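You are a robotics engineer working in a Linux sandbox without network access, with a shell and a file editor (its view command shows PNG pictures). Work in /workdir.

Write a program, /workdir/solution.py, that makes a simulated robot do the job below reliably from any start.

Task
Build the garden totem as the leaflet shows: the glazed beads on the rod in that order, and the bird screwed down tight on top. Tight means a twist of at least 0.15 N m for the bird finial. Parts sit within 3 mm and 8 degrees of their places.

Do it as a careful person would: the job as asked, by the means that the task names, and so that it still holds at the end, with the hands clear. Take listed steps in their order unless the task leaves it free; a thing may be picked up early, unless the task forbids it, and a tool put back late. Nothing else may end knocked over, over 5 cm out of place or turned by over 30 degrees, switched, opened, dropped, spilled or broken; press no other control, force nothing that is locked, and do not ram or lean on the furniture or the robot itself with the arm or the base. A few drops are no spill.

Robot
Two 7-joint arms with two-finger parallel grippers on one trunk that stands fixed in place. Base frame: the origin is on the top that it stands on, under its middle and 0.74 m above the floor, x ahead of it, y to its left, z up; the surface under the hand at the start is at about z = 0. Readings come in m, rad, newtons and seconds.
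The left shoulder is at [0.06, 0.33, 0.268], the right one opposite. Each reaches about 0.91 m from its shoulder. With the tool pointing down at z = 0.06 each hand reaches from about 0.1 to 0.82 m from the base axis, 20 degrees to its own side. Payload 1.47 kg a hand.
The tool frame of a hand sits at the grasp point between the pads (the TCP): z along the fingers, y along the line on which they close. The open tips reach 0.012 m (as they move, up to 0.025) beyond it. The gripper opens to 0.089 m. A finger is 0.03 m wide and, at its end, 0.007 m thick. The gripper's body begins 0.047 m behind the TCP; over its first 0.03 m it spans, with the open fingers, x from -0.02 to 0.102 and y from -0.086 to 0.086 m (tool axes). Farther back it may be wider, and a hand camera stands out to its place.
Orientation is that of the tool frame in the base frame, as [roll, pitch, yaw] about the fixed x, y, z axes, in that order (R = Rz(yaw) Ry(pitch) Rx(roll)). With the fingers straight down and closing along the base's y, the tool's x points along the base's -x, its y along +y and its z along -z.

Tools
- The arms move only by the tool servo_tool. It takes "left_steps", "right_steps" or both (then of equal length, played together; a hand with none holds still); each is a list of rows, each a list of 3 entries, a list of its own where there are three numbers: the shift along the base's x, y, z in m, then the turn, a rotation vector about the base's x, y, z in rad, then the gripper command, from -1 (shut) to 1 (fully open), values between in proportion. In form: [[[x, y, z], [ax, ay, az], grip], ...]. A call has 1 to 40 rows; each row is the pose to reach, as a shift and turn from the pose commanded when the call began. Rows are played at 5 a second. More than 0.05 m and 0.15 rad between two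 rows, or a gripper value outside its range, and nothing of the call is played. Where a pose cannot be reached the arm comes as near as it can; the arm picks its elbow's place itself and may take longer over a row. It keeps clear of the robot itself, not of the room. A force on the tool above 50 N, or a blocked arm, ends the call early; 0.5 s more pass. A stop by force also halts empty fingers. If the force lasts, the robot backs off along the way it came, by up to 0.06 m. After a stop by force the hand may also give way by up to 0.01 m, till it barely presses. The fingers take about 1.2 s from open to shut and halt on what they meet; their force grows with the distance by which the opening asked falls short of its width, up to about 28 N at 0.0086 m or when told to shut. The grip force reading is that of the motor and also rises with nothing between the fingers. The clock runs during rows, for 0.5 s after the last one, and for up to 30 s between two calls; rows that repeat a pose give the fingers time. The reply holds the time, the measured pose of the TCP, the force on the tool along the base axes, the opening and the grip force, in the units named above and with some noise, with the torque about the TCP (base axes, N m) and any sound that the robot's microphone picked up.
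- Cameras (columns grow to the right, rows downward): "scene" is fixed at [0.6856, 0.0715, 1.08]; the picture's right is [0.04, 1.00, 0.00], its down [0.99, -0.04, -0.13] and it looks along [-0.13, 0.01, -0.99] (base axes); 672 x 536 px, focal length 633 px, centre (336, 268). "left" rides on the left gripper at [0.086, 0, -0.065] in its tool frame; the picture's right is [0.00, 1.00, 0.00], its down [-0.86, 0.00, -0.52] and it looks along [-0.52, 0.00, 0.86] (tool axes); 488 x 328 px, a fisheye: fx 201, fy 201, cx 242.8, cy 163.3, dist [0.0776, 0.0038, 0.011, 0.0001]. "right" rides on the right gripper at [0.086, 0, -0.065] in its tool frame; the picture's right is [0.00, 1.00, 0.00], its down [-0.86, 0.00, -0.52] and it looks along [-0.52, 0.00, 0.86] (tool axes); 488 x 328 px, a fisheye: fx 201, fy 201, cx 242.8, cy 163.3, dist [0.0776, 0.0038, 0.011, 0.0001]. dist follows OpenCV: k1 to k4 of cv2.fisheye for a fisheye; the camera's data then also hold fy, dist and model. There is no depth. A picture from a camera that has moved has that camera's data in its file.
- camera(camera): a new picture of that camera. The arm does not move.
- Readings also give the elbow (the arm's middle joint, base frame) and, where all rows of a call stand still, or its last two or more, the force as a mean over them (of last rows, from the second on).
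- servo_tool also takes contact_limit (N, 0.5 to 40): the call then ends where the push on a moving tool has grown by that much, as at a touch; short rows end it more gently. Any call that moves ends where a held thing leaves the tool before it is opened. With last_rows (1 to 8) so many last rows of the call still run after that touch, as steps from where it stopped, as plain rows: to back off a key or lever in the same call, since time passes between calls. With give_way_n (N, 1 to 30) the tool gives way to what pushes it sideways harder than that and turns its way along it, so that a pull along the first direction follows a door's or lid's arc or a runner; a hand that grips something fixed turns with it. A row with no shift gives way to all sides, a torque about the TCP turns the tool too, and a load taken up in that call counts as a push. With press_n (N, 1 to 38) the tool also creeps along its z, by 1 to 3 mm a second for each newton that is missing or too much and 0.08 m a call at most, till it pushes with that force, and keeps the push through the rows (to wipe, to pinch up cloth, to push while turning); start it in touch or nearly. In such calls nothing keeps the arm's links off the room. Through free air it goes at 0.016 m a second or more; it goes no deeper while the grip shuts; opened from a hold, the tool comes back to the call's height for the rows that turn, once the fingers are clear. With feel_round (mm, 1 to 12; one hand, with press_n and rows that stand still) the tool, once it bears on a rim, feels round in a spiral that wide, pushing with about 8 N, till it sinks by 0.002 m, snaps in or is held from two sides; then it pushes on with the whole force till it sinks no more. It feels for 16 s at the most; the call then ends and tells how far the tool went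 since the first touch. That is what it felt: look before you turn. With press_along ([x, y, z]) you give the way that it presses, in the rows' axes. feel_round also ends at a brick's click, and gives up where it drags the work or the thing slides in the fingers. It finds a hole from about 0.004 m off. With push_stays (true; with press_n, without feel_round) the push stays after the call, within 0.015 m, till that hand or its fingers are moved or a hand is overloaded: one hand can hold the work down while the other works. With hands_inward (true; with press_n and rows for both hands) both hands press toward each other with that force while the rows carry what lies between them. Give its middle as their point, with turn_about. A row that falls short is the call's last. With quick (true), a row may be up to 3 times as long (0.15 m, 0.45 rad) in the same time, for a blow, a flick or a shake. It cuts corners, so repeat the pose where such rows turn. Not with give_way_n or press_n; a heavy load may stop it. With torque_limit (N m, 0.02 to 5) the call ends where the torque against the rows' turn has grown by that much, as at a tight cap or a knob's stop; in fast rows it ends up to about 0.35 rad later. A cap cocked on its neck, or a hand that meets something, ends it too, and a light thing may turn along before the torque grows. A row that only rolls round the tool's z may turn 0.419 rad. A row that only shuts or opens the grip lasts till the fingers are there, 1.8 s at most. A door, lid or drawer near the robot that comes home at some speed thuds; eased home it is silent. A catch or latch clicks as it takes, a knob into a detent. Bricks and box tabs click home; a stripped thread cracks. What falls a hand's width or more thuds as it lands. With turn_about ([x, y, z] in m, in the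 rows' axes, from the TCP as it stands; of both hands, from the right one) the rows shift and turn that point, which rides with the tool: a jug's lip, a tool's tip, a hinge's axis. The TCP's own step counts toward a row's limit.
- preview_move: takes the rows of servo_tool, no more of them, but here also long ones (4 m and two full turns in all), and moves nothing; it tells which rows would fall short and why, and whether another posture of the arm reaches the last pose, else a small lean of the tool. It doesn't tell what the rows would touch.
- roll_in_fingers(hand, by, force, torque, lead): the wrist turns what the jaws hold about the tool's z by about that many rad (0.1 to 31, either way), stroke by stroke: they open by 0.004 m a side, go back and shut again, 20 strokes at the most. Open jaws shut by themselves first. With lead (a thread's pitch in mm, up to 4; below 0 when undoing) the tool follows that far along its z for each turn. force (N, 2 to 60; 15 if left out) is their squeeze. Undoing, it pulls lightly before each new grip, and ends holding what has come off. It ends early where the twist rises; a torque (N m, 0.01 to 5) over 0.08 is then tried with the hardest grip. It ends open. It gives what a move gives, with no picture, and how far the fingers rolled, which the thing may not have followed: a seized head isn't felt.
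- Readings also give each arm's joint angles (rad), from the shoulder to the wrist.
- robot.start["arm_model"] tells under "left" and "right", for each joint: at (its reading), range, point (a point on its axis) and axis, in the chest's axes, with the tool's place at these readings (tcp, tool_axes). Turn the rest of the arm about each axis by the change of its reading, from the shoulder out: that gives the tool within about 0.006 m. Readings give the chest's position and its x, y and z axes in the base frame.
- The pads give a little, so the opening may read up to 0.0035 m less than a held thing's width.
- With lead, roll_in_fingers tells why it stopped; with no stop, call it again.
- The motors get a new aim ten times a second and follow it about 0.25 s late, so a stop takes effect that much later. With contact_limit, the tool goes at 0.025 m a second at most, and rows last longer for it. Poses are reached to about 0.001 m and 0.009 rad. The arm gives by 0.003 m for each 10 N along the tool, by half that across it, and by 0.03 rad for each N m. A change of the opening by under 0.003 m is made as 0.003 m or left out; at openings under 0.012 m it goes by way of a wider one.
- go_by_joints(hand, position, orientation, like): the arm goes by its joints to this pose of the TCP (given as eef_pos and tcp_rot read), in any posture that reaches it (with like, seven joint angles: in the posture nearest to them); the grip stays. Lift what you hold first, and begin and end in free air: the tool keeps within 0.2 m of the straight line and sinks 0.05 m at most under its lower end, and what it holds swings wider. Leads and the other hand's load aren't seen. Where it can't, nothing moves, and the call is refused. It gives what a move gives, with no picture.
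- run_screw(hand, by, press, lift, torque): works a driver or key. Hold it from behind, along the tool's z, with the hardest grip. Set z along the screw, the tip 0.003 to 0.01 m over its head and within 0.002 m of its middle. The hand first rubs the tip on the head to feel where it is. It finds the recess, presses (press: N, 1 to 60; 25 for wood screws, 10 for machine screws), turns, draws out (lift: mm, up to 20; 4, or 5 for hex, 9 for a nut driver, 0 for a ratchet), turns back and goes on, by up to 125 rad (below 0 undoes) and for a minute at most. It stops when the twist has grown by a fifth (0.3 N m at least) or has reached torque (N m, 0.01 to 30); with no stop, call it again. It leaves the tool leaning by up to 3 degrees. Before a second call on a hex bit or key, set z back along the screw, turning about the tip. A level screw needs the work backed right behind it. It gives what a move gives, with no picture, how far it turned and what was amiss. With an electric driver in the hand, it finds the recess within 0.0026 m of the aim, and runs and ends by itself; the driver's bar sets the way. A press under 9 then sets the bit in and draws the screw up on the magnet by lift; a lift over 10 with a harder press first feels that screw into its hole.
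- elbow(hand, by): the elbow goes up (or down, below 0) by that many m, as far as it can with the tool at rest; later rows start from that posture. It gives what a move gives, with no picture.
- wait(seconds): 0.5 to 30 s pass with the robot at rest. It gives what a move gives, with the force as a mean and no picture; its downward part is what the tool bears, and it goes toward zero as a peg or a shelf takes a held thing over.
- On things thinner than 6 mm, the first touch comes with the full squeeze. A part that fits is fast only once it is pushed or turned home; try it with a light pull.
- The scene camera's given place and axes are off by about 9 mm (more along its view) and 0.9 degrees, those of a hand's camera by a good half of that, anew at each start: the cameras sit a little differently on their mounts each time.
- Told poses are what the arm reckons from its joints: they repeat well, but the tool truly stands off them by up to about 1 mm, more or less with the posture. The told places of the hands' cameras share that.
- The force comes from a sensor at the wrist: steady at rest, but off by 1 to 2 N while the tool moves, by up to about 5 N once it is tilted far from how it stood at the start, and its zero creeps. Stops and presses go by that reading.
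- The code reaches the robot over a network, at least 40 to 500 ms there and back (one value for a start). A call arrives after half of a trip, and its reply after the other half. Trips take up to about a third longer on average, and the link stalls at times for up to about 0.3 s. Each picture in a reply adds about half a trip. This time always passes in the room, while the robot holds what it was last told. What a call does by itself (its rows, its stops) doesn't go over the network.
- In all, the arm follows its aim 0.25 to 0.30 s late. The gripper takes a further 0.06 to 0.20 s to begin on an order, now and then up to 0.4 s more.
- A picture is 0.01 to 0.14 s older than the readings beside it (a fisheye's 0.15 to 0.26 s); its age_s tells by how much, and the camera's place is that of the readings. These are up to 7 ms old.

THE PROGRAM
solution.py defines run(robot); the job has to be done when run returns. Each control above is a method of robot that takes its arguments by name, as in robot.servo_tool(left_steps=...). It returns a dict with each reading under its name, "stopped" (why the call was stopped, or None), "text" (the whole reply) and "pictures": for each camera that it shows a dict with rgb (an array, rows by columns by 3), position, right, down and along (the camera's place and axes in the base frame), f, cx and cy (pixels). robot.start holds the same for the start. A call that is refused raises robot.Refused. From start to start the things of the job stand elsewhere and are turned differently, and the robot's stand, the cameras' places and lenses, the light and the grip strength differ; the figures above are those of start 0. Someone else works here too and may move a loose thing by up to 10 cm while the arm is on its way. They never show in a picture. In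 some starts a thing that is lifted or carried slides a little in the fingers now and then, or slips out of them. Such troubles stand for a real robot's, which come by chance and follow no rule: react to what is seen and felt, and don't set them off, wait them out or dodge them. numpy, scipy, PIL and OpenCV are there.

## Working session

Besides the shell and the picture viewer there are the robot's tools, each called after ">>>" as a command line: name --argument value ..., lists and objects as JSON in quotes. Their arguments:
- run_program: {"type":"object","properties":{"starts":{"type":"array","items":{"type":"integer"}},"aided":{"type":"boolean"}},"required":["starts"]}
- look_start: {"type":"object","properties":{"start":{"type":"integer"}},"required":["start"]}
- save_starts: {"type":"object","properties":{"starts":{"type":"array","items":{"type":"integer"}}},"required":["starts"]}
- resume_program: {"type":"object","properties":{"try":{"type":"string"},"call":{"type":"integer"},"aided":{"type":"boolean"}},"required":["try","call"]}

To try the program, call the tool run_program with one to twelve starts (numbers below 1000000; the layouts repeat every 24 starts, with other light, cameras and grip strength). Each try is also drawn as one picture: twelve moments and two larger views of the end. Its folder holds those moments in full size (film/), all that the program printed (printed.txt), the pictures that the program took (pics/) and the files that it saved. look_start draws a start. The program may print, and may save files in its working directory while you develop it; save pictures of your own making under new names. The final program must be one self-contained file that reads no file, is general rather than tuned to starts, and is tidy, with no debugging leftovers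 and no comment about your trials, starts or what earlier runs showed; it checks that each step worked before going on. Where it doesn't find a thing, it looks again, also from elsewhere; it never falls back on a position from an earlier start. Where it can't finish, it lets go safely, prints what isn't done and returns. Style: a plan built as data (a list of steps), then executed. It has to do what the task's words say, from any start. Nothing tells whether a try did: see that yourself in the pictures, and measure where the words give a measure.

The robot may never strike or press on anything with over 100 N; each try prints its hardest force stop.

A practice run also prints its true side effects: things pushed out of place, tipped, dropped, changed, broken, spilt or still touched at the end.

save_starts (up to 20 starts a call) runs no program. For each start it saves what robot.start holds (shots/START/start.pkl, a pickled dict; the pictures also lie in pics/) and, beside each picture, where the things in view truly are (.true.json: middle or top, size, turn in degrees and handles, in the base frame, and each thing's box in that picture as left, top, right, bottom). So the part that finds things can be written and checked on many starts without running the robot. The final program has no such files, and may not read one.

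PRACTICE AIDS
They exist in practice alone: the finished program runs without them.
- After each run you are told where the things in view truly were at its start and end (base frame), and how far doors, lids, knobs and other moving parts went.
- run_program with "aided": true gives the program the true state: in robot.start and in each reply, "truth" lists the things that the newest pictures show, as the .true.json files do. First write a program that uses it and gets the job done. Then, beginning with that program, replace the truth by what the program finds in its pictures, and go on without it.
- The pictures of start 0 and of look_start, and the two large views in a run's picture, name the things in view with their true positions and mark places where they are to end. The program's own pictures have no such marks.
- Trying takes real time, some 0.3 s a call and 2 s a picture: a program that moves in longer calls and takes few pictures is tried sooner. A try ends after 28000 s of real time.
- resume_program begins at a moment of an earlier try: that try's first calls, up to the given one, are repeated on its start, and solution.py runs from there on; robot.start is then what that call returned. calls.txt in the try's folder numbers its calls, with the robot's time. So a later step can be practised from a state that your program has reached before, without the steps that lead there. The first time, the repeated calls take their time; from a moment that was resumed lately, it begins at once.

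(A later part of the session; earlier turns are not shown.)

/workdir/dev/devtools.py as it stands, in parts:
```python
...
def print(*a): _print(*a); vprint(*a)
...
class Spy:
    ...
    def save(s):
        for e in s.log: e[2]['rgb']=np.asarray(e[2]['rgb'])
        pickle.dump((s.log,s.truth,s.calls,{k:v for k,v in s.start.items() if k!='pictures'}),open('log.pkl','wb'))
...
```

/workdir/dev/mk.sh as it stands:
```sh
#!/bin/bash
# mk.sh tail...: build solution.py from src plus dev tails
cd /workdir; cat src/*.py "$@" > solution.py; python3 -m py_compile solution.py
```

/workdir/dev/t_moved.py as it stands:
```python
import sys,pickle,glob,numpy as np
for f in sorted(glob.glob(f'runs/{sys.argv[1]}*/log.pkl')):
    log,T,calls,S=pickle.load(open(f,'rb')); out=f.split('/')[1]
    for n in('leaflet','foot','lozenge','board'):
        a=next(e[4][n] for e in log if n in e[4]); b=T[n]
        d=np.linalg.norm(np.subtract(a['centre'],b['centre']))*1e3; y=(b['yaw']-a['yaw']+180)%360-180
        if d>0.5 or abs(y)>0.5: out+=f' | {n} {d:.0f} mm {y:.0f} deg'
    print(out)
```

>>> run_program --starts '[244,231,215,251]' --aided true

```text
start 244: the program ran to its end; ended at 844 s after 426 calls; force stops 0; side effects: none; picture: runs/044_start244/film.png
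truly, at the start (base frame, m): ribbed drum bead middle [0.574, 0.005, 0.031], turned -110.0 degrees; disc bead middle [0.537, -0.328, 0.018], turned -131.0 degrees; ball bead middle [0.62, -0.144, 0.02], turned -62.0 degrees; fluted bead middle [0.397, 0.149, 0.021], turned 107.0 degrees; cone bead middle [0.414, 0.33, 0.017], turned -139.0 degrees; barrel bead middle [0.477, -0.131, 0.025], turned 144.0 degrees; bird finial middle [0.334, 0.276, 0.026], turned -76.0 degrees; totem foot middle [0.435, -0.01, 0.12], turned 90.0 degrees; totem ware board middle [0.455, -0.01, 0.006], turned 90.0 degrees; garden totem leaflet middle [0.168, -0.045, 0.133], turned 89.0 degrees; lozenge bead middle [0.385, -0.255, 0.029], turned 90.0 degrees
truly, at the end (base frame, m): ribbed drum bead middle [0.436, -0.011, 0.063], turned -111.0 degrees; disc bead middle [0.435, -0.01, 0.09], turned 125.0 degrees; ball bead middle [0.435, -0.01, 0.118], turned 8.0 degrees; fluted bead middle [0.435, -0.01, 0.147], turned 166.0 degrees; cone bead middle [0.435, -0.01, 0.172], turned -156.0 degrees; barrel bead middle [0.435, -0.01, 0.202], turned 131.0 degrees; bird finial middle [0.435, -0.01, 0.242], turned 70.0 degrees
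The totem is built and the bird is tight.
t 844.1 calls 424 pics 55 cpu 23

start 231: the program ran to its end; ended at 852 s after 429 calls; force stops 0; side effects: none; picture: runs/044_start231/film.png
truly, at the start (base frame, m): ribbed drum bead middle [0.7, 0.08, 0.031], turned 133.0 degrees; disc bead middle [0.7, 0.197, 0.02], turned -145.0 degrees; ball bead middle [0.739, 0.368, 0.02], turned -72.0 degrees; fluted bead middle [0.342, 0.314, 0.021], turned -122.0 degrees; cone bead middle [0.528, 0.367, 0.023], turned -21.0 degrees; barrel bead middle [0.819, 0.329, 0.025], turned -72.0 degrees; bird finial middle [0.305, 0.184, 0.026], turned 91.0 degrees; garden totem leaflet middle [0.594, -0.112, 0.133], turned -169.0 degrees; totem foot middle [0.56, 0.185, 0.12], turned 180.0 degrees; totem ware board middle [0.56, 0.205, 0.006], turned 180.0 degrees
truly, at the end (base frame, m): ribbed drum bead middle [0.56, 0.185, 0.063], turned -152.0 degrees; disc bead middle [0.561, 0.184, 0.09], turned 126.0 degrees; ball bead middle [0.561, 0.184, 0.118], turned -87.0 degrees; fluted bead middle [0.561, 0.185, 0.147], turned 163.0 degrees; cone bead middle [0.561, 0.185, 0.172], turned -75.0 degrees; barrel bead middle [0.561, 0.184, 0.202], turned -44.0 degrees; bird finial middle [0.56, 0.185, 0.242], turned 39.0 degrees; garden totem leaflet middle [0.594, -0.112, 0.133], turned -169.0 degrees
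The totem is built and the bird is tight.
t 852.3 calls 429 pics 58 cpu 26

start 215: the program ran to its end; ended at 1025 s after 516 calls; force stops 0; side effects: none; picture: runs/044_start215/film.png
truly, at the start (base frame, m): ribbed drum bead middle [0.523, 0.234, 0.031], turned 94.0 degrees; disc bead middle [0.534, -0.338, 0.015], turned 17.0 degrees; ball bead middle [0.322, -0.154, 0.032], turned -63.0 degrees; fluted bead middle [0.298, 0.248, 0.016], turned -24.0 degrees; cone bead middle [0.607, -0.014, 0.025], turned 145.0 degrees; barrel bead middle [0.287, -0.05, 0.017], turned -77.0 degrees; bird finial middle [0.624, 0.222, 0.014], turned 65.0 degrees; lozenge bead middle [0.385, -0.255, 0.029], turned 90.0 degrees; totem foot middle [0.435, -0.01, 0.12], turned 90.0 degrees; garden totem leaflet middle [0.168, -0.023, 0.133], turned 92.0 degrees; totem ware board middle [0.455, -0.01, 0.006], turned 90.0 degrees
truly, at the end (base frame, m): ribbed drum bead middle [0.435, -0.011, 0.063], turned 109.0 degrees; disc bead middle [0.436, -0.01, 0.09], turned 54.0 degrees; ball bead middle [0.436, -0.01, 0.118], turned -124.0 degrees; fluted bead middle [0.436, -0.011, 0.147], turned 39.0 degrees; cone bead middle [0.435, -0.009, 0.172], turned -112.0 degrees; barrel bead middle [0.435, -0.01, 0.202], turned 112.0 degrees; bird finial middle [0.435, -0.01, 0.242], turned 26.0 degrees
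Trouble in the step 'put the disc bead on the rod': the disc has slipped out of the fingers
Trouble in the step 'screw the bird down tight': the bird does not go onto the rod
The totem is built and the bird is tight.
t 1025.1 calls 515 pics 65 cpu 29

start 251: the program ran to its end; ended at 911 s after 409 calls; force stops 0; side effects: none; picture: runs/044_start251/film.png
truly, at the start (base frame, m): ribbed drum bead middle [0.615, 0.367, 0.026], turned -36.0 degrees; disc bead middle [0.494, -0.2, 0.02], turned -175.0 degrees; ball bead middle [0.593, -0.154, 0.032], turned 84.0 degrees; fluted bead middle [0.484, 0.392, 0.021], turned -108.0 degrees; cone bead middle [0.611, 0.181, 0.024], turned 111.0 degrees; barrel bead middle [0.472, -0.113, 0.025], turned -140.0 degrees; bird finial middle [0.581, 0.065, 0.026], turned -31.0 degrees; garden totem leaflet middle [0.185, 0.015, 0.133], turned 87.0 degrees; lozenge bead middle [0.385, -0.155, 0.029], turned 90.0 degrees; totem foot middle [0.435, 0.09, 0.12], turned 90.0 degrees; totem ware board middle [0.455, 0.09, 0.006], turned 90.0 degrees
truly, at the end (base frame, m): ribbed drum bead middle [0.436, 0.091, 0.063], turned -26.0 degrees; disc bead middle [0.436, 0.091, 0.09], turned -133.0 degrees; ball bead middle [0.435, 0.091, 0.118], turned -97.0 degrees; fluted bead middle [0.436, 0.09, 0.147], turned -153.0 degrees; cone bead middle [0.436, 0.091, 0.172], turned 49.0 degrees; barrel bead middle [0.435, 0.091, 0.202], turned -67.0 degrees; bird finial middle [0.435, 0.091, 0.242], turned -49.0 degrees
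The totem is built and the bird is tight.
t 910.6 calls 409 pics 52 cpu 24
```

```bash
cd /workdir && python dev/t_moved.py 044; for d in runs/042_start231 runs/044_*; do echo $d; grep "^## roll" $d/log.txt | python -c "
import sys,re
L=sys.stdin.read().strip().split('\n'); k=next(i for i,l in enumerate(L) if l.startswith('## roll 0.05'))
for l in [L[0]]+L[k-1:k]+L[k+2::4]+L[-1:]:
    print('  ',l[8:12],re.findall(r'\[[^][()]*\]',l)[0],re.findall(r'\[[^][()]*\]',l)[-1])
print('  ',len(L)-k,'pull-up calls')"; done
```

```text
044_start215
044_start231
044_start244 | foot 1 mm 0 deg
044_start251 | foot 1 mm -1 deg
runs/042_start231
   3.14 [0.56, 0.185, 0.12] [-2.8, -1.1, 1.7, -0.11, 0.19, 0.01]
   3.14 [0.561, 0.185, 0.12] [-0.9, -0.4, -0.2, 0.01, -0.06, 0.01]
   0.05 [0.561, 0.185, 0.12] [-7.3, 2.2, 14.6, -0.02, 0.14, 0.13]
   0.05 [0.561, 0.185, 0.12] [-7.8, 1.8, 14.5, -0.05, 0.09, 0.17]
   0.05 [0.561, 0.185, 0.12] [-5.1, 0.7, 14.0, -0.03, 0.02, 0.27]
   0.05 [0.562, 0.185, 0.12] [-5.0, 1.8, 14.6, -0.05, -0.09, 0.27]
   0.05 [0.562, 0.185, 0.12] [-5.1, 2.1, 14.8, -0.12, -0.05, 0.34]
   17 pull-up calls
runs/044_start215
   3.14 [0.435, -0.01, 0.12] [-1.1, -2.1, 1.9, -0.03, 0.26, 0.01]
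   3.14 [0.435, -0.01, 0.12] [0.1, 0.3, 0.8, -0.09, 0.07, 0.01]
   0.05 [0.435, -0.01, 0.12] [-0.8, 1.3, 14.3, 0.0, 0.22, 0.12]
   0.05 [0.435, -0.01, 0.12] [-0.3, -0.1, 15.0, -0.1, 0.04, -0.04]
   0.05 [0.435, -0.01, 0.12] [1.7, 0.1, 14.4, -0.08, 0.05, 0.24]
   0.05 [0.435, -0.01, 0.12] [1.4, 0.0, 14.0, -0.13, -0.02, 0.31]
   0.05 [0.435, -0.01, 0.12] [1.4, 0.0, 14.0, -0.13, -0.02, 0.31]
   15 pull-up calls
runs/044_start231
   3.14 [0.56, 0.185, 0.12] [1.9, 1.8, 0.2, 0.08, 0.21, 0.0]
   3.14 [0.56, 0.185, 0.12] [-0.4, 0.4, -0.3, -0.06, -0.01, -0.1]
   0.05 [0.56, 0.185, 0.12] [-0.7, 0.6, 14.4, 0.01, 0.16, 0.18]
   0.05 [0.56, 0.185, 0.12] [0.2, -0.7, 14.9, -0.05, 0.0, 0.25]
   0.05 [0.56, 0.185, 0.12] [0.6, 0.6, 13.9, -0.08, -0.04, 0.3]
   0.05 [0.56, 0.185, 0.12] [0.8, 0.5, 14.4, -0.07, -0.07, 0.32]
   12 pull-up calls
runs/044_start244
   2.79 [0.435, -0.01, 0.12] [-1.4, 3.3, -0.7, -0.01, -0.27, 0.01]
   3.14 [0.435, -0.01, 0.12] [0.1, -0.3, -0.2, 0.01, 0.02, -0.02]
   0.05 [0.436, -0.01, 0.12] [-1.4, -1.9, 13.6, -0.08, 0.09, 0.16]
   0.05 [0.436, -0.01, 0.12] [0.3, 1.0, 15.3, -0.12, -0.13, 0.26]
   0.05 [0.436, -0.01, 0.12] [0.3, -0.8, 14.1, -0.09, -0.13, 0.33]
   10 pull-up calls
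runs/044_start251
   3.14 [0.435, 0.091, 0.12] [-4.9, -1.8, 0.5, -0.17, 0.12, 0.01]
   3.14 [0.435, 0.09, 0.12] [0.1, 1.4, 0.4, -0.05, -0.05, -0.13]
   0.05 [0.435, 0.091, 0.12] [-1.8, 0.1, 13.7, -0.1, 0.0, 0.21]
   0.05 [0.435, 0.091, 0.12] [-1.7, -1.0, 15.3, -0.09, -0.01, 0.27]
   0.05 [0.435, 0.091, 0.12] [-0.7, -0.3, 14.8, -0.09, -0.03, 0.3]
   9 pull-up calls
```

```bash
cd /workdir && dev/mk.sh && cp solution.py dev/final_v4.py && wc -l solution.py && awk 'length>120{print FILENAME": "FNR": "length}' solution.py; grep -nE "truth|pickle|vprint|open\(" solution.py; diff dev/final_v3.py solution.py | grep '^>'
```

```text
1925 solution.py
>     def roll(self, angle, shift=np.zeros(3), **limits):
>         """Turn the tool about its own z while it shifts."""
>         rows = [[(share * shift).tolist(), (share * angle * axis).tolist(), self.grip] for share in shares]
> GIVE = 0.15 * MM                    # how far the arm bends sideways for each newton
>             if arm.roll(angle, (sink + 0.5 * MM) * arm.pose.axis, torque_limit=0.1):
>         For the last part the hand presses down on the totem, so that the foot does not turn along, and gives way to
>         any push from the side, so that the foot does not creep.
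>             arm.roll(0.05, GIVE * arm.side_push(idle), press_n=15, push_stays=True)
```

>>> run_program --starts '[252,253,254,255,256,257,258,259,260,261,262,263]'

```text
start 252: the program ran to its end; ended at 741 s after 401 calls; force stops 0; side effects: none; picture: runs/045_start252/film.png
truly, at the start (base frame, m): ribbed drum bead middle [0.693, 0.076, 0.031], turned 67.0 degrees; disc bead middle [0.714, 0.297, 0.02], turned 93.0 degrees; ball bead middle [0.584, 0.069, 0.032], turned 13.0 degrees; fluted bead middle [0.415, 0.149, 0.021], turned -88.0 degrees; cone bead middle [0.424, 0.223, 0.029], turned 17.0 degrees; barrel bead middle [0.489, 0.303, 0.025], turned 63.0 degrees; bird finial middle [0.22, 0.165, 0.014], turned -81.0 degrees; garden totem leaflet middle [0.542, -0.122, 0.133], turned -171.0 degrees; totem foot middle [0.56, 0.185, 0.12], turned 180.0 degrees; totem ware board middle [0.56, 0.205, 0.006], turned 180.0 degrees
truly, at the end (base frame, m): ribbed drum bead middle [0.559, 0.184, 0.063], turned 67.0 degrees; disc bead middle [0.56, 0.186, 0.09], turned 93.0 degrees; ball bead middle [0.56, 0.185, 0.118], turned 59.0 degrees; fluted bead middle [0.56, 0.184, 0.147], turned -133.0 degrees; cone bead middle [0.56, 0.185, 0.172], turned -10.0 degrees; barrel bead middle [0.56, 0.185, 0.202], turned 124.0 degrees; bird finial middle [0.56, 0.185, 0.242], turned 68.0 degrees; garden totem leaflet middle [0.542, -0.122, 0.133], turned -171.0 degrees
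Trouble in the step 'put the cone bead on the rod': the fingers did not close on the cone as expected
The totem is built and the bird is tight.

start 253: the program ran to its end; ended at 931 s after 490 calls; force stops 0; side effects: none; picture: runs/045_start253/film.png
truly, at the start (base frame, m): ribbed drum bead middle [0.113, 0.133, 0.019], turned -38.0 degrees; disc bead middle [0.78, 0.327, 0.017], turned -56.0 degrees; ball bead middle [0.618, 0.295, 0.032], turned -165.0 degrees; fluted bead middle [0.525, 0.341, 0.021], turned -141.0 degrees; cone bead middle [0.229, 0.15, 0.029], turned 73.0 degrees; barrel bead middle [0.5, 0.037, 0.017], turned 169.0 degrees; bird finial middle [0.397, 0.356, 0.021], turned -40.0 degrees; garden totem leaflet middle [0.448, -0.123, 0.133], turned 175.0 degrees; totem foot middle [0.46, 0.185, 0.12], turned -180.0 degrees; totem ware board middle [0.46, 0.205, 0.006], turned -180.0 degrees; lozenge bead middle [0.705, 0.135, 0.029], turned -180.0 degrees
truly, at the end (base frame, m): ribbed drum bead middle [0.46, 0.184, 0.063], turned -100.0 degrees; disc bead middle [0.459, 0.185, 0.09], turned 5.0 degrees; ball bead middle [0.46, 0.184, 0.118], turned -153.0 degrees; fluted bead middle [0.459, 0.184, 0.147], turned 87.0 degrees; cone bead middle [0.46, 0.184, 0.172], turned 147.0 degrees; barrel bead middle [0.46, 0.184, 0.202], turned -143.0 degrees; bird finial middle [0.459, 0.184, 0.242], turned 87.0 degrees; garden totem leaflet middle [0.448, -0.123, 0.133], turned 175.0 degrees
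Trouble in the step 'put the fluted bead on the rod': the fluted sticks on the rod
The totem is built and the bird is tight.

start 254: the program ran to its end; ended at 892 s after 468 calls; force stops 0; side effects: none; picture: runs/045_start254/film.png
truly, at the start (base frame, m): ribbed drum bead middle [0.647, -0.091, 0.031], turned 69.0 degrees; disc bead middle [0.17, -0.274, 0.02], turned 173.0 degrees; ball bead middle [0.448, -0.322, 0.032], turned -158.0 degrees; fluted bead middle [0.701, -0.355, 0.017], turned 78.0 degrees; cone bead middle [0.539, -0.363, 0.023], turned 156.0 degrees; barrel bead middle [0.372, -0.327, 0.025], turned -132.0 degrees; bird finial middle [0.767, -0.118, 0.017], turned -75.0 degrees; garden totem leaflet middle [0.433, 0.126, 0.133], turned -6.0 degrees; totem foot middle [0.44, -0.185, 0.12], turned 0.0 degrees; totem ware board middle [0.44, -0.205, 0.006], turned 0.0 degrees; lozenge bead middle [0.195, -0.135, 0.029], turned 0.0 degrees
truly, at the end (base frame, m): ribbed drum bead middle [0.44, -0.185, 0.063], turned -150.0 degrees; disc bead middle [0.44, -0.185, 0.09], turned 158.0 degrees; ball bead middle [0.44, -0.185, 0.118], turned -158.0 degrees; fluted bead middle [0.44, -0.186, 0.147], turned 106.0 degrees; cone bead middle [0.439, -0.186, 0.172], turned -171.0 degrees; barrel bead middle [0.44, -0.185, 0.202], turned 156.0 degrees; bird finial middle [0.44, -0.185, 0.242], turned -164.0 degrees; garden totem leaflet middle [0.433, 0.126, 0.133], turned -6.0 degrees
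Trouble in the step 'put the drum bead on the rod': the right hand was stopped in row 4 (right hand): the force on the tool changed by as much as was asked; the commanded pose now lies on the row's line, as far along as the tool got
The totem is built and the bird is tight.

start 255: the program ran to its end; ended at 991 s after 449 calls; force stops 0; side effects: none; picture: runs/045_start255/film.png
truly, at the start (base frame, m): ribbed drum bead middle [0.7, 0.08, 0.031], turned 133.0 degrees; disc bead middle [0.7, 0.197, 0.02], turned -145.0 degrees; ball bead middle [0.739, 0.368, 0.02], turned -72.0 degrees; fluted bead middle [0.342, 0.314, 0.021], turned -122.0 degrees; cone bead middle [0.528, 0.367, 0.023], turned -21.0 degrees; barrel bead middle [0.819, 0.329, 0.025], turned -72.0 degrees; bird finial middle [0.305, 0.184, 0.026], turned 91.0 degrees; garden totem leaflet middle [0.594, -0.112, 0.133], turned -169.0 degrees; totem foot middle [0.56, 0.185, 0.12], turned 180.0 degrees; totem ware board middle [0.56, 0.205, 0.006], turned 180.0 degrees
truly, at the end (base frame, m): ribbed drum bead middle [0.56, 0.184, 0.063], turned 156.0 degrees; disc bead middle [0.561, 0.184, 0.09], turned 131.0 degrees; ball bead middle [0.561, 0.186, 0.118], turned -82.0 degrees; fluted bead middle [0.561, 0.185, 0.147], turned 163.0 degrees; cone bead middle [0.561, 0.185, 0.172], turned -74.0 degrees; barrel bead middle [0.561, 0.184, 0.202], turned -44.0 degrees; bird finial middle [0.56, 0.185, 0.242], turned 28.0 degrees; garden totem leaflet middle [0.594, -0.112, 0.133], turned -169.0 degrees
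Trouble in the step 'put the drum bead on the rod': the drum has slipped out of the fingers
The totem is built and the bird is tight.

start 256: the program ran to its end; ended at 1028 s after 605 calls; force stops 0; side effects: totem ball on the floor; picture: runs/045_start256/film.png
truly, at the start (base frame, m): ribbed drum bead middle [0.58, 0.05, 0.031], turned -10.0 degrees; disc bead middle [0.361, -0.162, 0.02], turned -144.0 degrees; ball bead middle [0.502, -0.167, 0.032], turned 91.0 degrees; fluted bead middle [0.593, 0.238, 0.021], turned -173.0 degrees; cone bead middle [0.617, -0.082, 0.022], turned 121.0 degrees; barrel bead middle [0.577, -0.376, 0.013], turned 99.0 degrees; bird finial middle [0.456, 0.161, 0.026], turned -3.0 degrees; totem foot middle [0.435, -0.01, 0.12], turned 90.0 degrees; totem ware board middle [0.455, -0.01, 0.006], turned 90.0 degrees; garden totem leaflet middle [0.193, 0.004, 0.133], turned 88.0 degrees; lozenge bead middle [0.385, -0.255, 0.029], turned 90.0 degrees
truly, at the end (base frame, m): ribbed drum bead middle [0.435, -0.011, 0.063], turned -27.0 degrees; disc bead middle [0.435, -0.011, 0.09], turned -65.0 degrees; ball bead middle [1.916, -0.181, -0.717], turned -31.0 degrees; fluted bead middle [0.593, 0.238, 0.021], turned -173.0 degrees; cone bead middle [0.618, -0.082, 0.022], turned 121.0 degrees; barrel bead middle [0.577, -0.376, 0.013], turned 99.0 degrees; bird finial middle [0.456, 0.161, 0.026], turned -3.0 degrees
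Trouble in the step 'put the ball bead on the rod': the ball has slipped out of the fingers
Trouble in the step 'put the ball bead on the rod': the ball is nowhere to be seen
Trouble in the step 'put the ball bead on the rod': the ball is nowhere to be seen
Trouble in the step 'put the ball bead on the rod': the ball is nowhere to be seen
Trouble in the step 'put the ball bead on the rod': the ball is nowhere to be seen
Trouble in the step 'put the ball bead on the rod': the ball is nowhere to be seen
Trouble in the step 'put the ball bead on the rod': the ball is nowhere to be seen
Trouble in the step 'put the ball bead on the rod': the ball is nowhere to be seen
Trouble in the step 'put the ball bead on the rod': the ball is nowhere to be seen
Trouble in the step 'put the ball bead on the rod': the ball is nowhere to be seen
Not done: put the ball bead on the rod
Not done: put the fluted bead on the rod
Not done: put the cone bead on the rod
Not done: put the barrel bead on the rod
Not done: screw the bird down tight

start 257: the program ran to its end; ended at 774 s after 419 calls; force stops 0; side effects: none; picture: runs/045_start257/film.png
truly, at the start (base frame, m): ribbed drum bead middle [0.35, 0.146, 0.031], turned -168.0 degrees; disc bead middle [0.586, -0.205, 0.02], turned -135.0 degrees; ball bead middle [0.35, -0.173, 0.032], turned -177.0 degrees; fluted bead middle [0.613, -0.017, 0.016], turned 153.0 degrees; cone bead middle [0.345, 0.291, 0.029], turned -33.0 degrees; barrel bead middle [0.562, -0.094, 0.025], turned 176.0 degrees; bird finial middle [0.464, 0.277, 0.026], turned 71.0 degrees; totem foot middle [0.435, -0.01, 0.12], turned 90.0 degrees; totem ware board middle [0.455, -0.01, 0.006], turned 90.0 degrees; lozenge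 bead middle [0.385, -0.255, 0.029], turned 90.0 degrees; garden totem leaflet middle [0.176, 0.032, 0.133], turned 91.0 degrees
truly, at the end (base frame, m): ribbed drum bead middle [0.435, -0.01, 0.063], turned -136.0 degrees; disc bead middle [0.436, -0.01, 0.09], turned -134.0 degrees; ball bead middle [0.435, -0.009, 0.118], turned 120.0 degrees; fluted bead middle [0.435, -0.01, 0.147], turned 118.0 degrees; cone bead middle [0.436, -0.01, 0.172], turned -13.0 degrees; barrel bead middle [0.436, -0.01, 0.202], turned 176.0 degrees; bird finial middle [0.435, -0.01, 0.242], turned 68.0 degrees
Trouble in the step 'put the cone bead on the rod': the fingers did not close on the cone as expected
The totem is built and the bird is tight.

start 258: the program ran to its end; ended at 1006 s after 442 calls; force stops 0; side effects: none; picture: runs/045_start258/film.png
truly, at the start (base frame, m): ribbed drum bead middle [0.337, 0.246, 0.031], turned -60.0 degrees; disc bead middle [0.545, -0.197, 0.02], turned 10.0 degrees; ball bead middle [0.316, -0.076, 0.032], turned 145.0 degrees; fluted bead middle [0.591, 0.205, 0.021], turned -45.0 degrees; cone bead middle [0.576, 0.118, 0.029], turned 50.0 degrees; barrel bead middle [0.565, -0.075, 0.025], turned -145.0 degrees; bird finial middle [0.292, 0.378, 0.015], turned 153.0 degrees; lozenge bead middle [0.385, -0.155, 0.029], turned 90.0 degrees; totem foot middle [0.435, 0.09, 0.12], turned 90.0 degrees
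truly, at the end (base frame, m): ribbed drum bead middle [0.434, 0.089, 0.063], turned -91.0 degrees; disc bead middle [0.435, 0.091, 0.09], turned 10.0 degrees; ball bead middle [0.435, 0.09, 0.118], turned 83.0 degrees; fluted bead middle [0.436, 0.09, 0.147], turned 96.0 degrees; cone bead middle [0.435, 0.09, 0.172], turned 66.0 degrees; barrel bead middle [0.435, 0.09, 0.202], turned -84.0 degrees; bird finial middle [0.435, 0.09, 0.242], turned 100.0 degrees
The totem is built and the bird is tight.

start 259: the program ran to its end; ended at 811 s after 433 calls; force stops 0; side effects: none; picture: runs/045_start259/film.png
truly, at the start (base frame, m): ribbed drum bead middle [0.444, 0.365, 0.026], turned -96.0 degrees; disc bead middle [0.826, 0.349, 0.019], turned -126.0 degrees; ball bead middle [0.683, 0.081, 0.032], turned 116.0 degrees; fluted bead middle [0.294, 0.237, 0.021], turned -74.0 degrees; cone bead middle [0.598, 0.337, 0.029], turned -89.0 degrees; barrel bead middle [0.756, 0.215, 0.025], turned -49.0 degrees; bird finial middle [0.322, 0.308, 0.026], turned -15.0 degrees; garden totem leaflet middle [0.581, -0.111, 0.133], turned -174.0 degrees; totem foot middle [0.56, 0.185, 0.12], turned -180.0 degrees; totem ware board middle [0.56, 0.205, 0.006], turned -180.0 degrees
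truly, at the end (base frame, m): ribbed drum bead middle [0.561, 0.184, 0.063], turned -142.0 degrees; disc bead middle [0.561, 0.184, 0.09], turned -104.0 degrees; ball bead middle [0.56, 0.185, 0.118], turned -5.0 degrees; fluted bead middle [0.56, 0.184, 0.147], turned -17.0 degrees; cone bead middle [0.561, 0.185, 0.172], turned -179.0 degrees; barrel bead middle [0.56, 0.185, 0.202], turned -65.0 degrees; bird finial middle [0.56, 0.185, 0.242], turned 26.0 degrees; garden totem leaflet middle [0.581, -0.111, 0.133], turned -174.0 degrees
Trouble in the step 'put the ball bead on the rod': the fingers did not close on the ball as expected
The totem is built and the bird is tight.

start 260: the program ran to its end; ended at 729 s after 396 calls; force stops 0; side effects: none; picture: runs/045_start260/film.png
truly, at the start (base frame, m): ribbed drum bead middle [0.297, 0.184, 0.031], turned 29.0 degrees; disc bead middle [0.833, 0.293, 0.016], turned -27.0 degrees; ball bead middle [0.675, 0.162, 0.032], turned -95.0 degrees; fluted bead middle [0.268, 0.379, 0.021], turned -66.0 degrees; cone bead middle [0.462, 0.421, 0.022], turned 178.0 degrees; barrel bead middle [0.648, 0.361, 0.025], turned 77.0 degrees; bird finial middle [0.183, 0.13, 0.015], turned 147.0 degrees; garden totem leaflet middle [0.449, -0.058, 0.133], turned -179.0 degrees; totem foot middle [0.51, 0.235, 0.12], turned -180.0 degrees; totem ware board middle [0.51, 0.255, 0.006], turned -180.0 degrees; lozenge bead middle [0.755, 0.185, 0.029], turned -180.0 degrees
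truly, at the end (base frame, m): ribbed drum bead middle [0.511, 0.235, 0.063], turned 74.0 degrees; disc bead middle [0.511, 0.234, 0.09], turned 47.0 degrees; ball bead middle [0.511, 0.234, 0.118], turned -95.0 degrees; fluted bead middle [0.511, 0.234, 0.147], turned -5.0 degrees; cone bead middle [0.512, 0.235, 0.172], turned 146.0 degrees; barrel bead middle [0.511, 0.234, 0.202], turned 123.0 degrees; bird finial middle [0.511, 0.234, 0.242], turned 38.0 degrees; garden totem leaflet middle [0.449, -0.058, 0.133], turned -179.0 degrees
The totem is built and the bird is tight.

start 261: the program ran to its end; ended at 898 s after 424 calls; force stops 0; side effects: none; picture: runs/045_start261/film.png
truly, at the start (base frame, m): ribbed drum bead middle [0.551, 0.322, 0.031], turned -8.0 degrees; disc bead middle [0.334, -0.04, 0.02], turned -8.0 degrees; ball bead middle [0.57, 0.051, 0.032], turned 42.0 degrees; fluted bead middle [0.426, 0.364, 0.021], turned -114.0 degrees; cone bead middle [0.431, -0.034, 0.029], turned 29.0 degrees; barrel bead middle [0.552, 0.13, 0.025], turned 160.0 degrees; bird finial middle [0.621, 0.225, 0.015], turned -29.0 degrees; lozenge bead middle [0.385, -0.155, 0.029], turned 90.0 degrees; garden totem leaflet middle [0.181, 0.033, 0.133], turned 91.0 degrees; totem foot middle [0.435, 0.09, 0.12], turned 90.0 degrees; totem ware board middle [0.455, 0.09, 0.006], turned 90.0 degrees
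truly, at the end (base frame, m): ribbed drum bead middle [0.435, 0.089, 0.063], turned 54.0 degrees; disc bead middle [0.435, 0.09, 0.09], turned -162.0 degrees; ball bead middle [0.435, 0.09, 0.118], turned 27.0 degrees; fluted bead middle [0.435, 0.09, 0.147], turned 167.0 degrees; cone bead middle [0.434, 0.089, 0.172], turned 23.0 degrees; barrel bead middle [0.435, 0.09, 0.202], turned 130.0 degrees; bird finial middle [0.435, 0.089, 0.242], turned 102.0 degrees
Trouble in the step 'put the disc bead on the rod': the right arm was stopped (right hand): the held thing left the tool; the commanded pose is now the measured one
The totem is built and the bird is tight.

start 262: the program ran to its end; ended at 843 s after 424 calls; force stops 0; side effects: none; picture: runs/045_start262/film.png
truly, at the start (base frame, m): ribbed drum bead middle [0.336, 0.241, 0.031], turned 54.0 degrees; disc bead middle [0.491, -0.174, 0.02], turned -55.0 degrees; ball bead middle [0.594, 0.116, 0.032], turned -109.0 degrees; fluted bead middle [0.589, 0.344, 0.021], turned -130.0 degrees; cone bead middle [0.543, 0.237, 0.029], turned 9.0 degrees; barrel bead middle [0.613, 0.052, 0.013], turned -118.0 degrees; bird finial middle [0.331, 0.379, 0.026], turned -180.0 degrees; totem foot middle [0.435, 0.09, 0.12], turned 90.0 degrees; totem ware board middle [0.455, 0.09, 0.006], turned 90.0 degrees; lozenge bead middle [0.385, -0.155, 0.029], turned 90.0 degrees; garden totem leaflet middle [0.167, 0.011, 0.133], turned 88.0 degrees
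truly, at the end (base frame, m): ribbed drum bead middle [0.436, 0.089, 0.063], turned -81.0 degrees; disc bead middle [0.435, 0.09, 0.09], turned -40.0 degrees; ball bead middle [0.435, 0.09, 0.118], turned -135.0 degrees; fluted bead middle [0.436, 0.089, 0.147], turned -99.0 degrees; cone bead middle [0.436, 0.089, 0.172], turned -22.0 degrees; barrel bead middle [0.434, 0.089, 0.202], turned -113.0 degrees; bird finial middle [0.435, 0.09, 0.242], turned -81.0 degrees
Trouble in the step 'put the fluted bead on the rod': the fingers did not close on the fluted as expected
The totem is built and the bird is tight.

start 263: the program ran to its end; ended at 860 s after 431 calls; force stops 0; side effects: none; picture: runs/045_start263/film.png
truly, at the start (base frame, m): ribbed drum bead middle [0.523, 0.234, 0.031], turned 94.0 degrees; disc bead middle [0.534, -0.338, 0.015], turned 17.0 degrees; ball bead middle [0.322, -0.154, 0.032], turned -63.0 degrees; fluted bead middle [0.298, 0.248, 0.016], turned -24.0 degrees; cone bead middle [0.607, -0.014, 0.025], turned 145.0 degrees; barrel bead middle [0.287, -0.05, 0.017], turned -77.0 degrees; bird finial middle [0.624, 0.222, 0.014], turned 65.0 degrees; lozenge bead middle [0.385, -0.255, 0.029], turned 90.0 degrees; garden totem leaflet middle [0.168, -0.023, 0.133], turned 92.0 degrees; totem foot middle [0.435, -0.01, 0.12], turned 90.0 degrees; totem ware board middle [0.455, -0.01, 0.006], turned 90.0 degrees
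truly, at the end (base frame, m): ribbed drum bead middle [0.436, -0.01, 0.063], turned 110.0 degrees; disc bead middle [0.435, -0.009, 0.09], turned 91.0 degrees; ball bead middle [0.436, -0.01, 0.118], turned -124.0 degrees; fluted bead middle [0.436, -0.01, 0.147], turned 36.0 degrees; cone bead middle [0.436, -0.009, 0.172], turned -141.0 degrees; barrel bead middle [0.436, -0.01, 0.202], turned 113.0 degrees; bird finial middle [0.435, -0.01, 0.242], turned 91.0 degrees
The totem is built and the bird is tight.
```

```bash
cd /workdir && python -c "
from PIL import Image
m=Image.open('runs/045_start256/film.png'); m.crop((0,0,1280,400)).save('view/a.png')"
```

```text
(no output)
```

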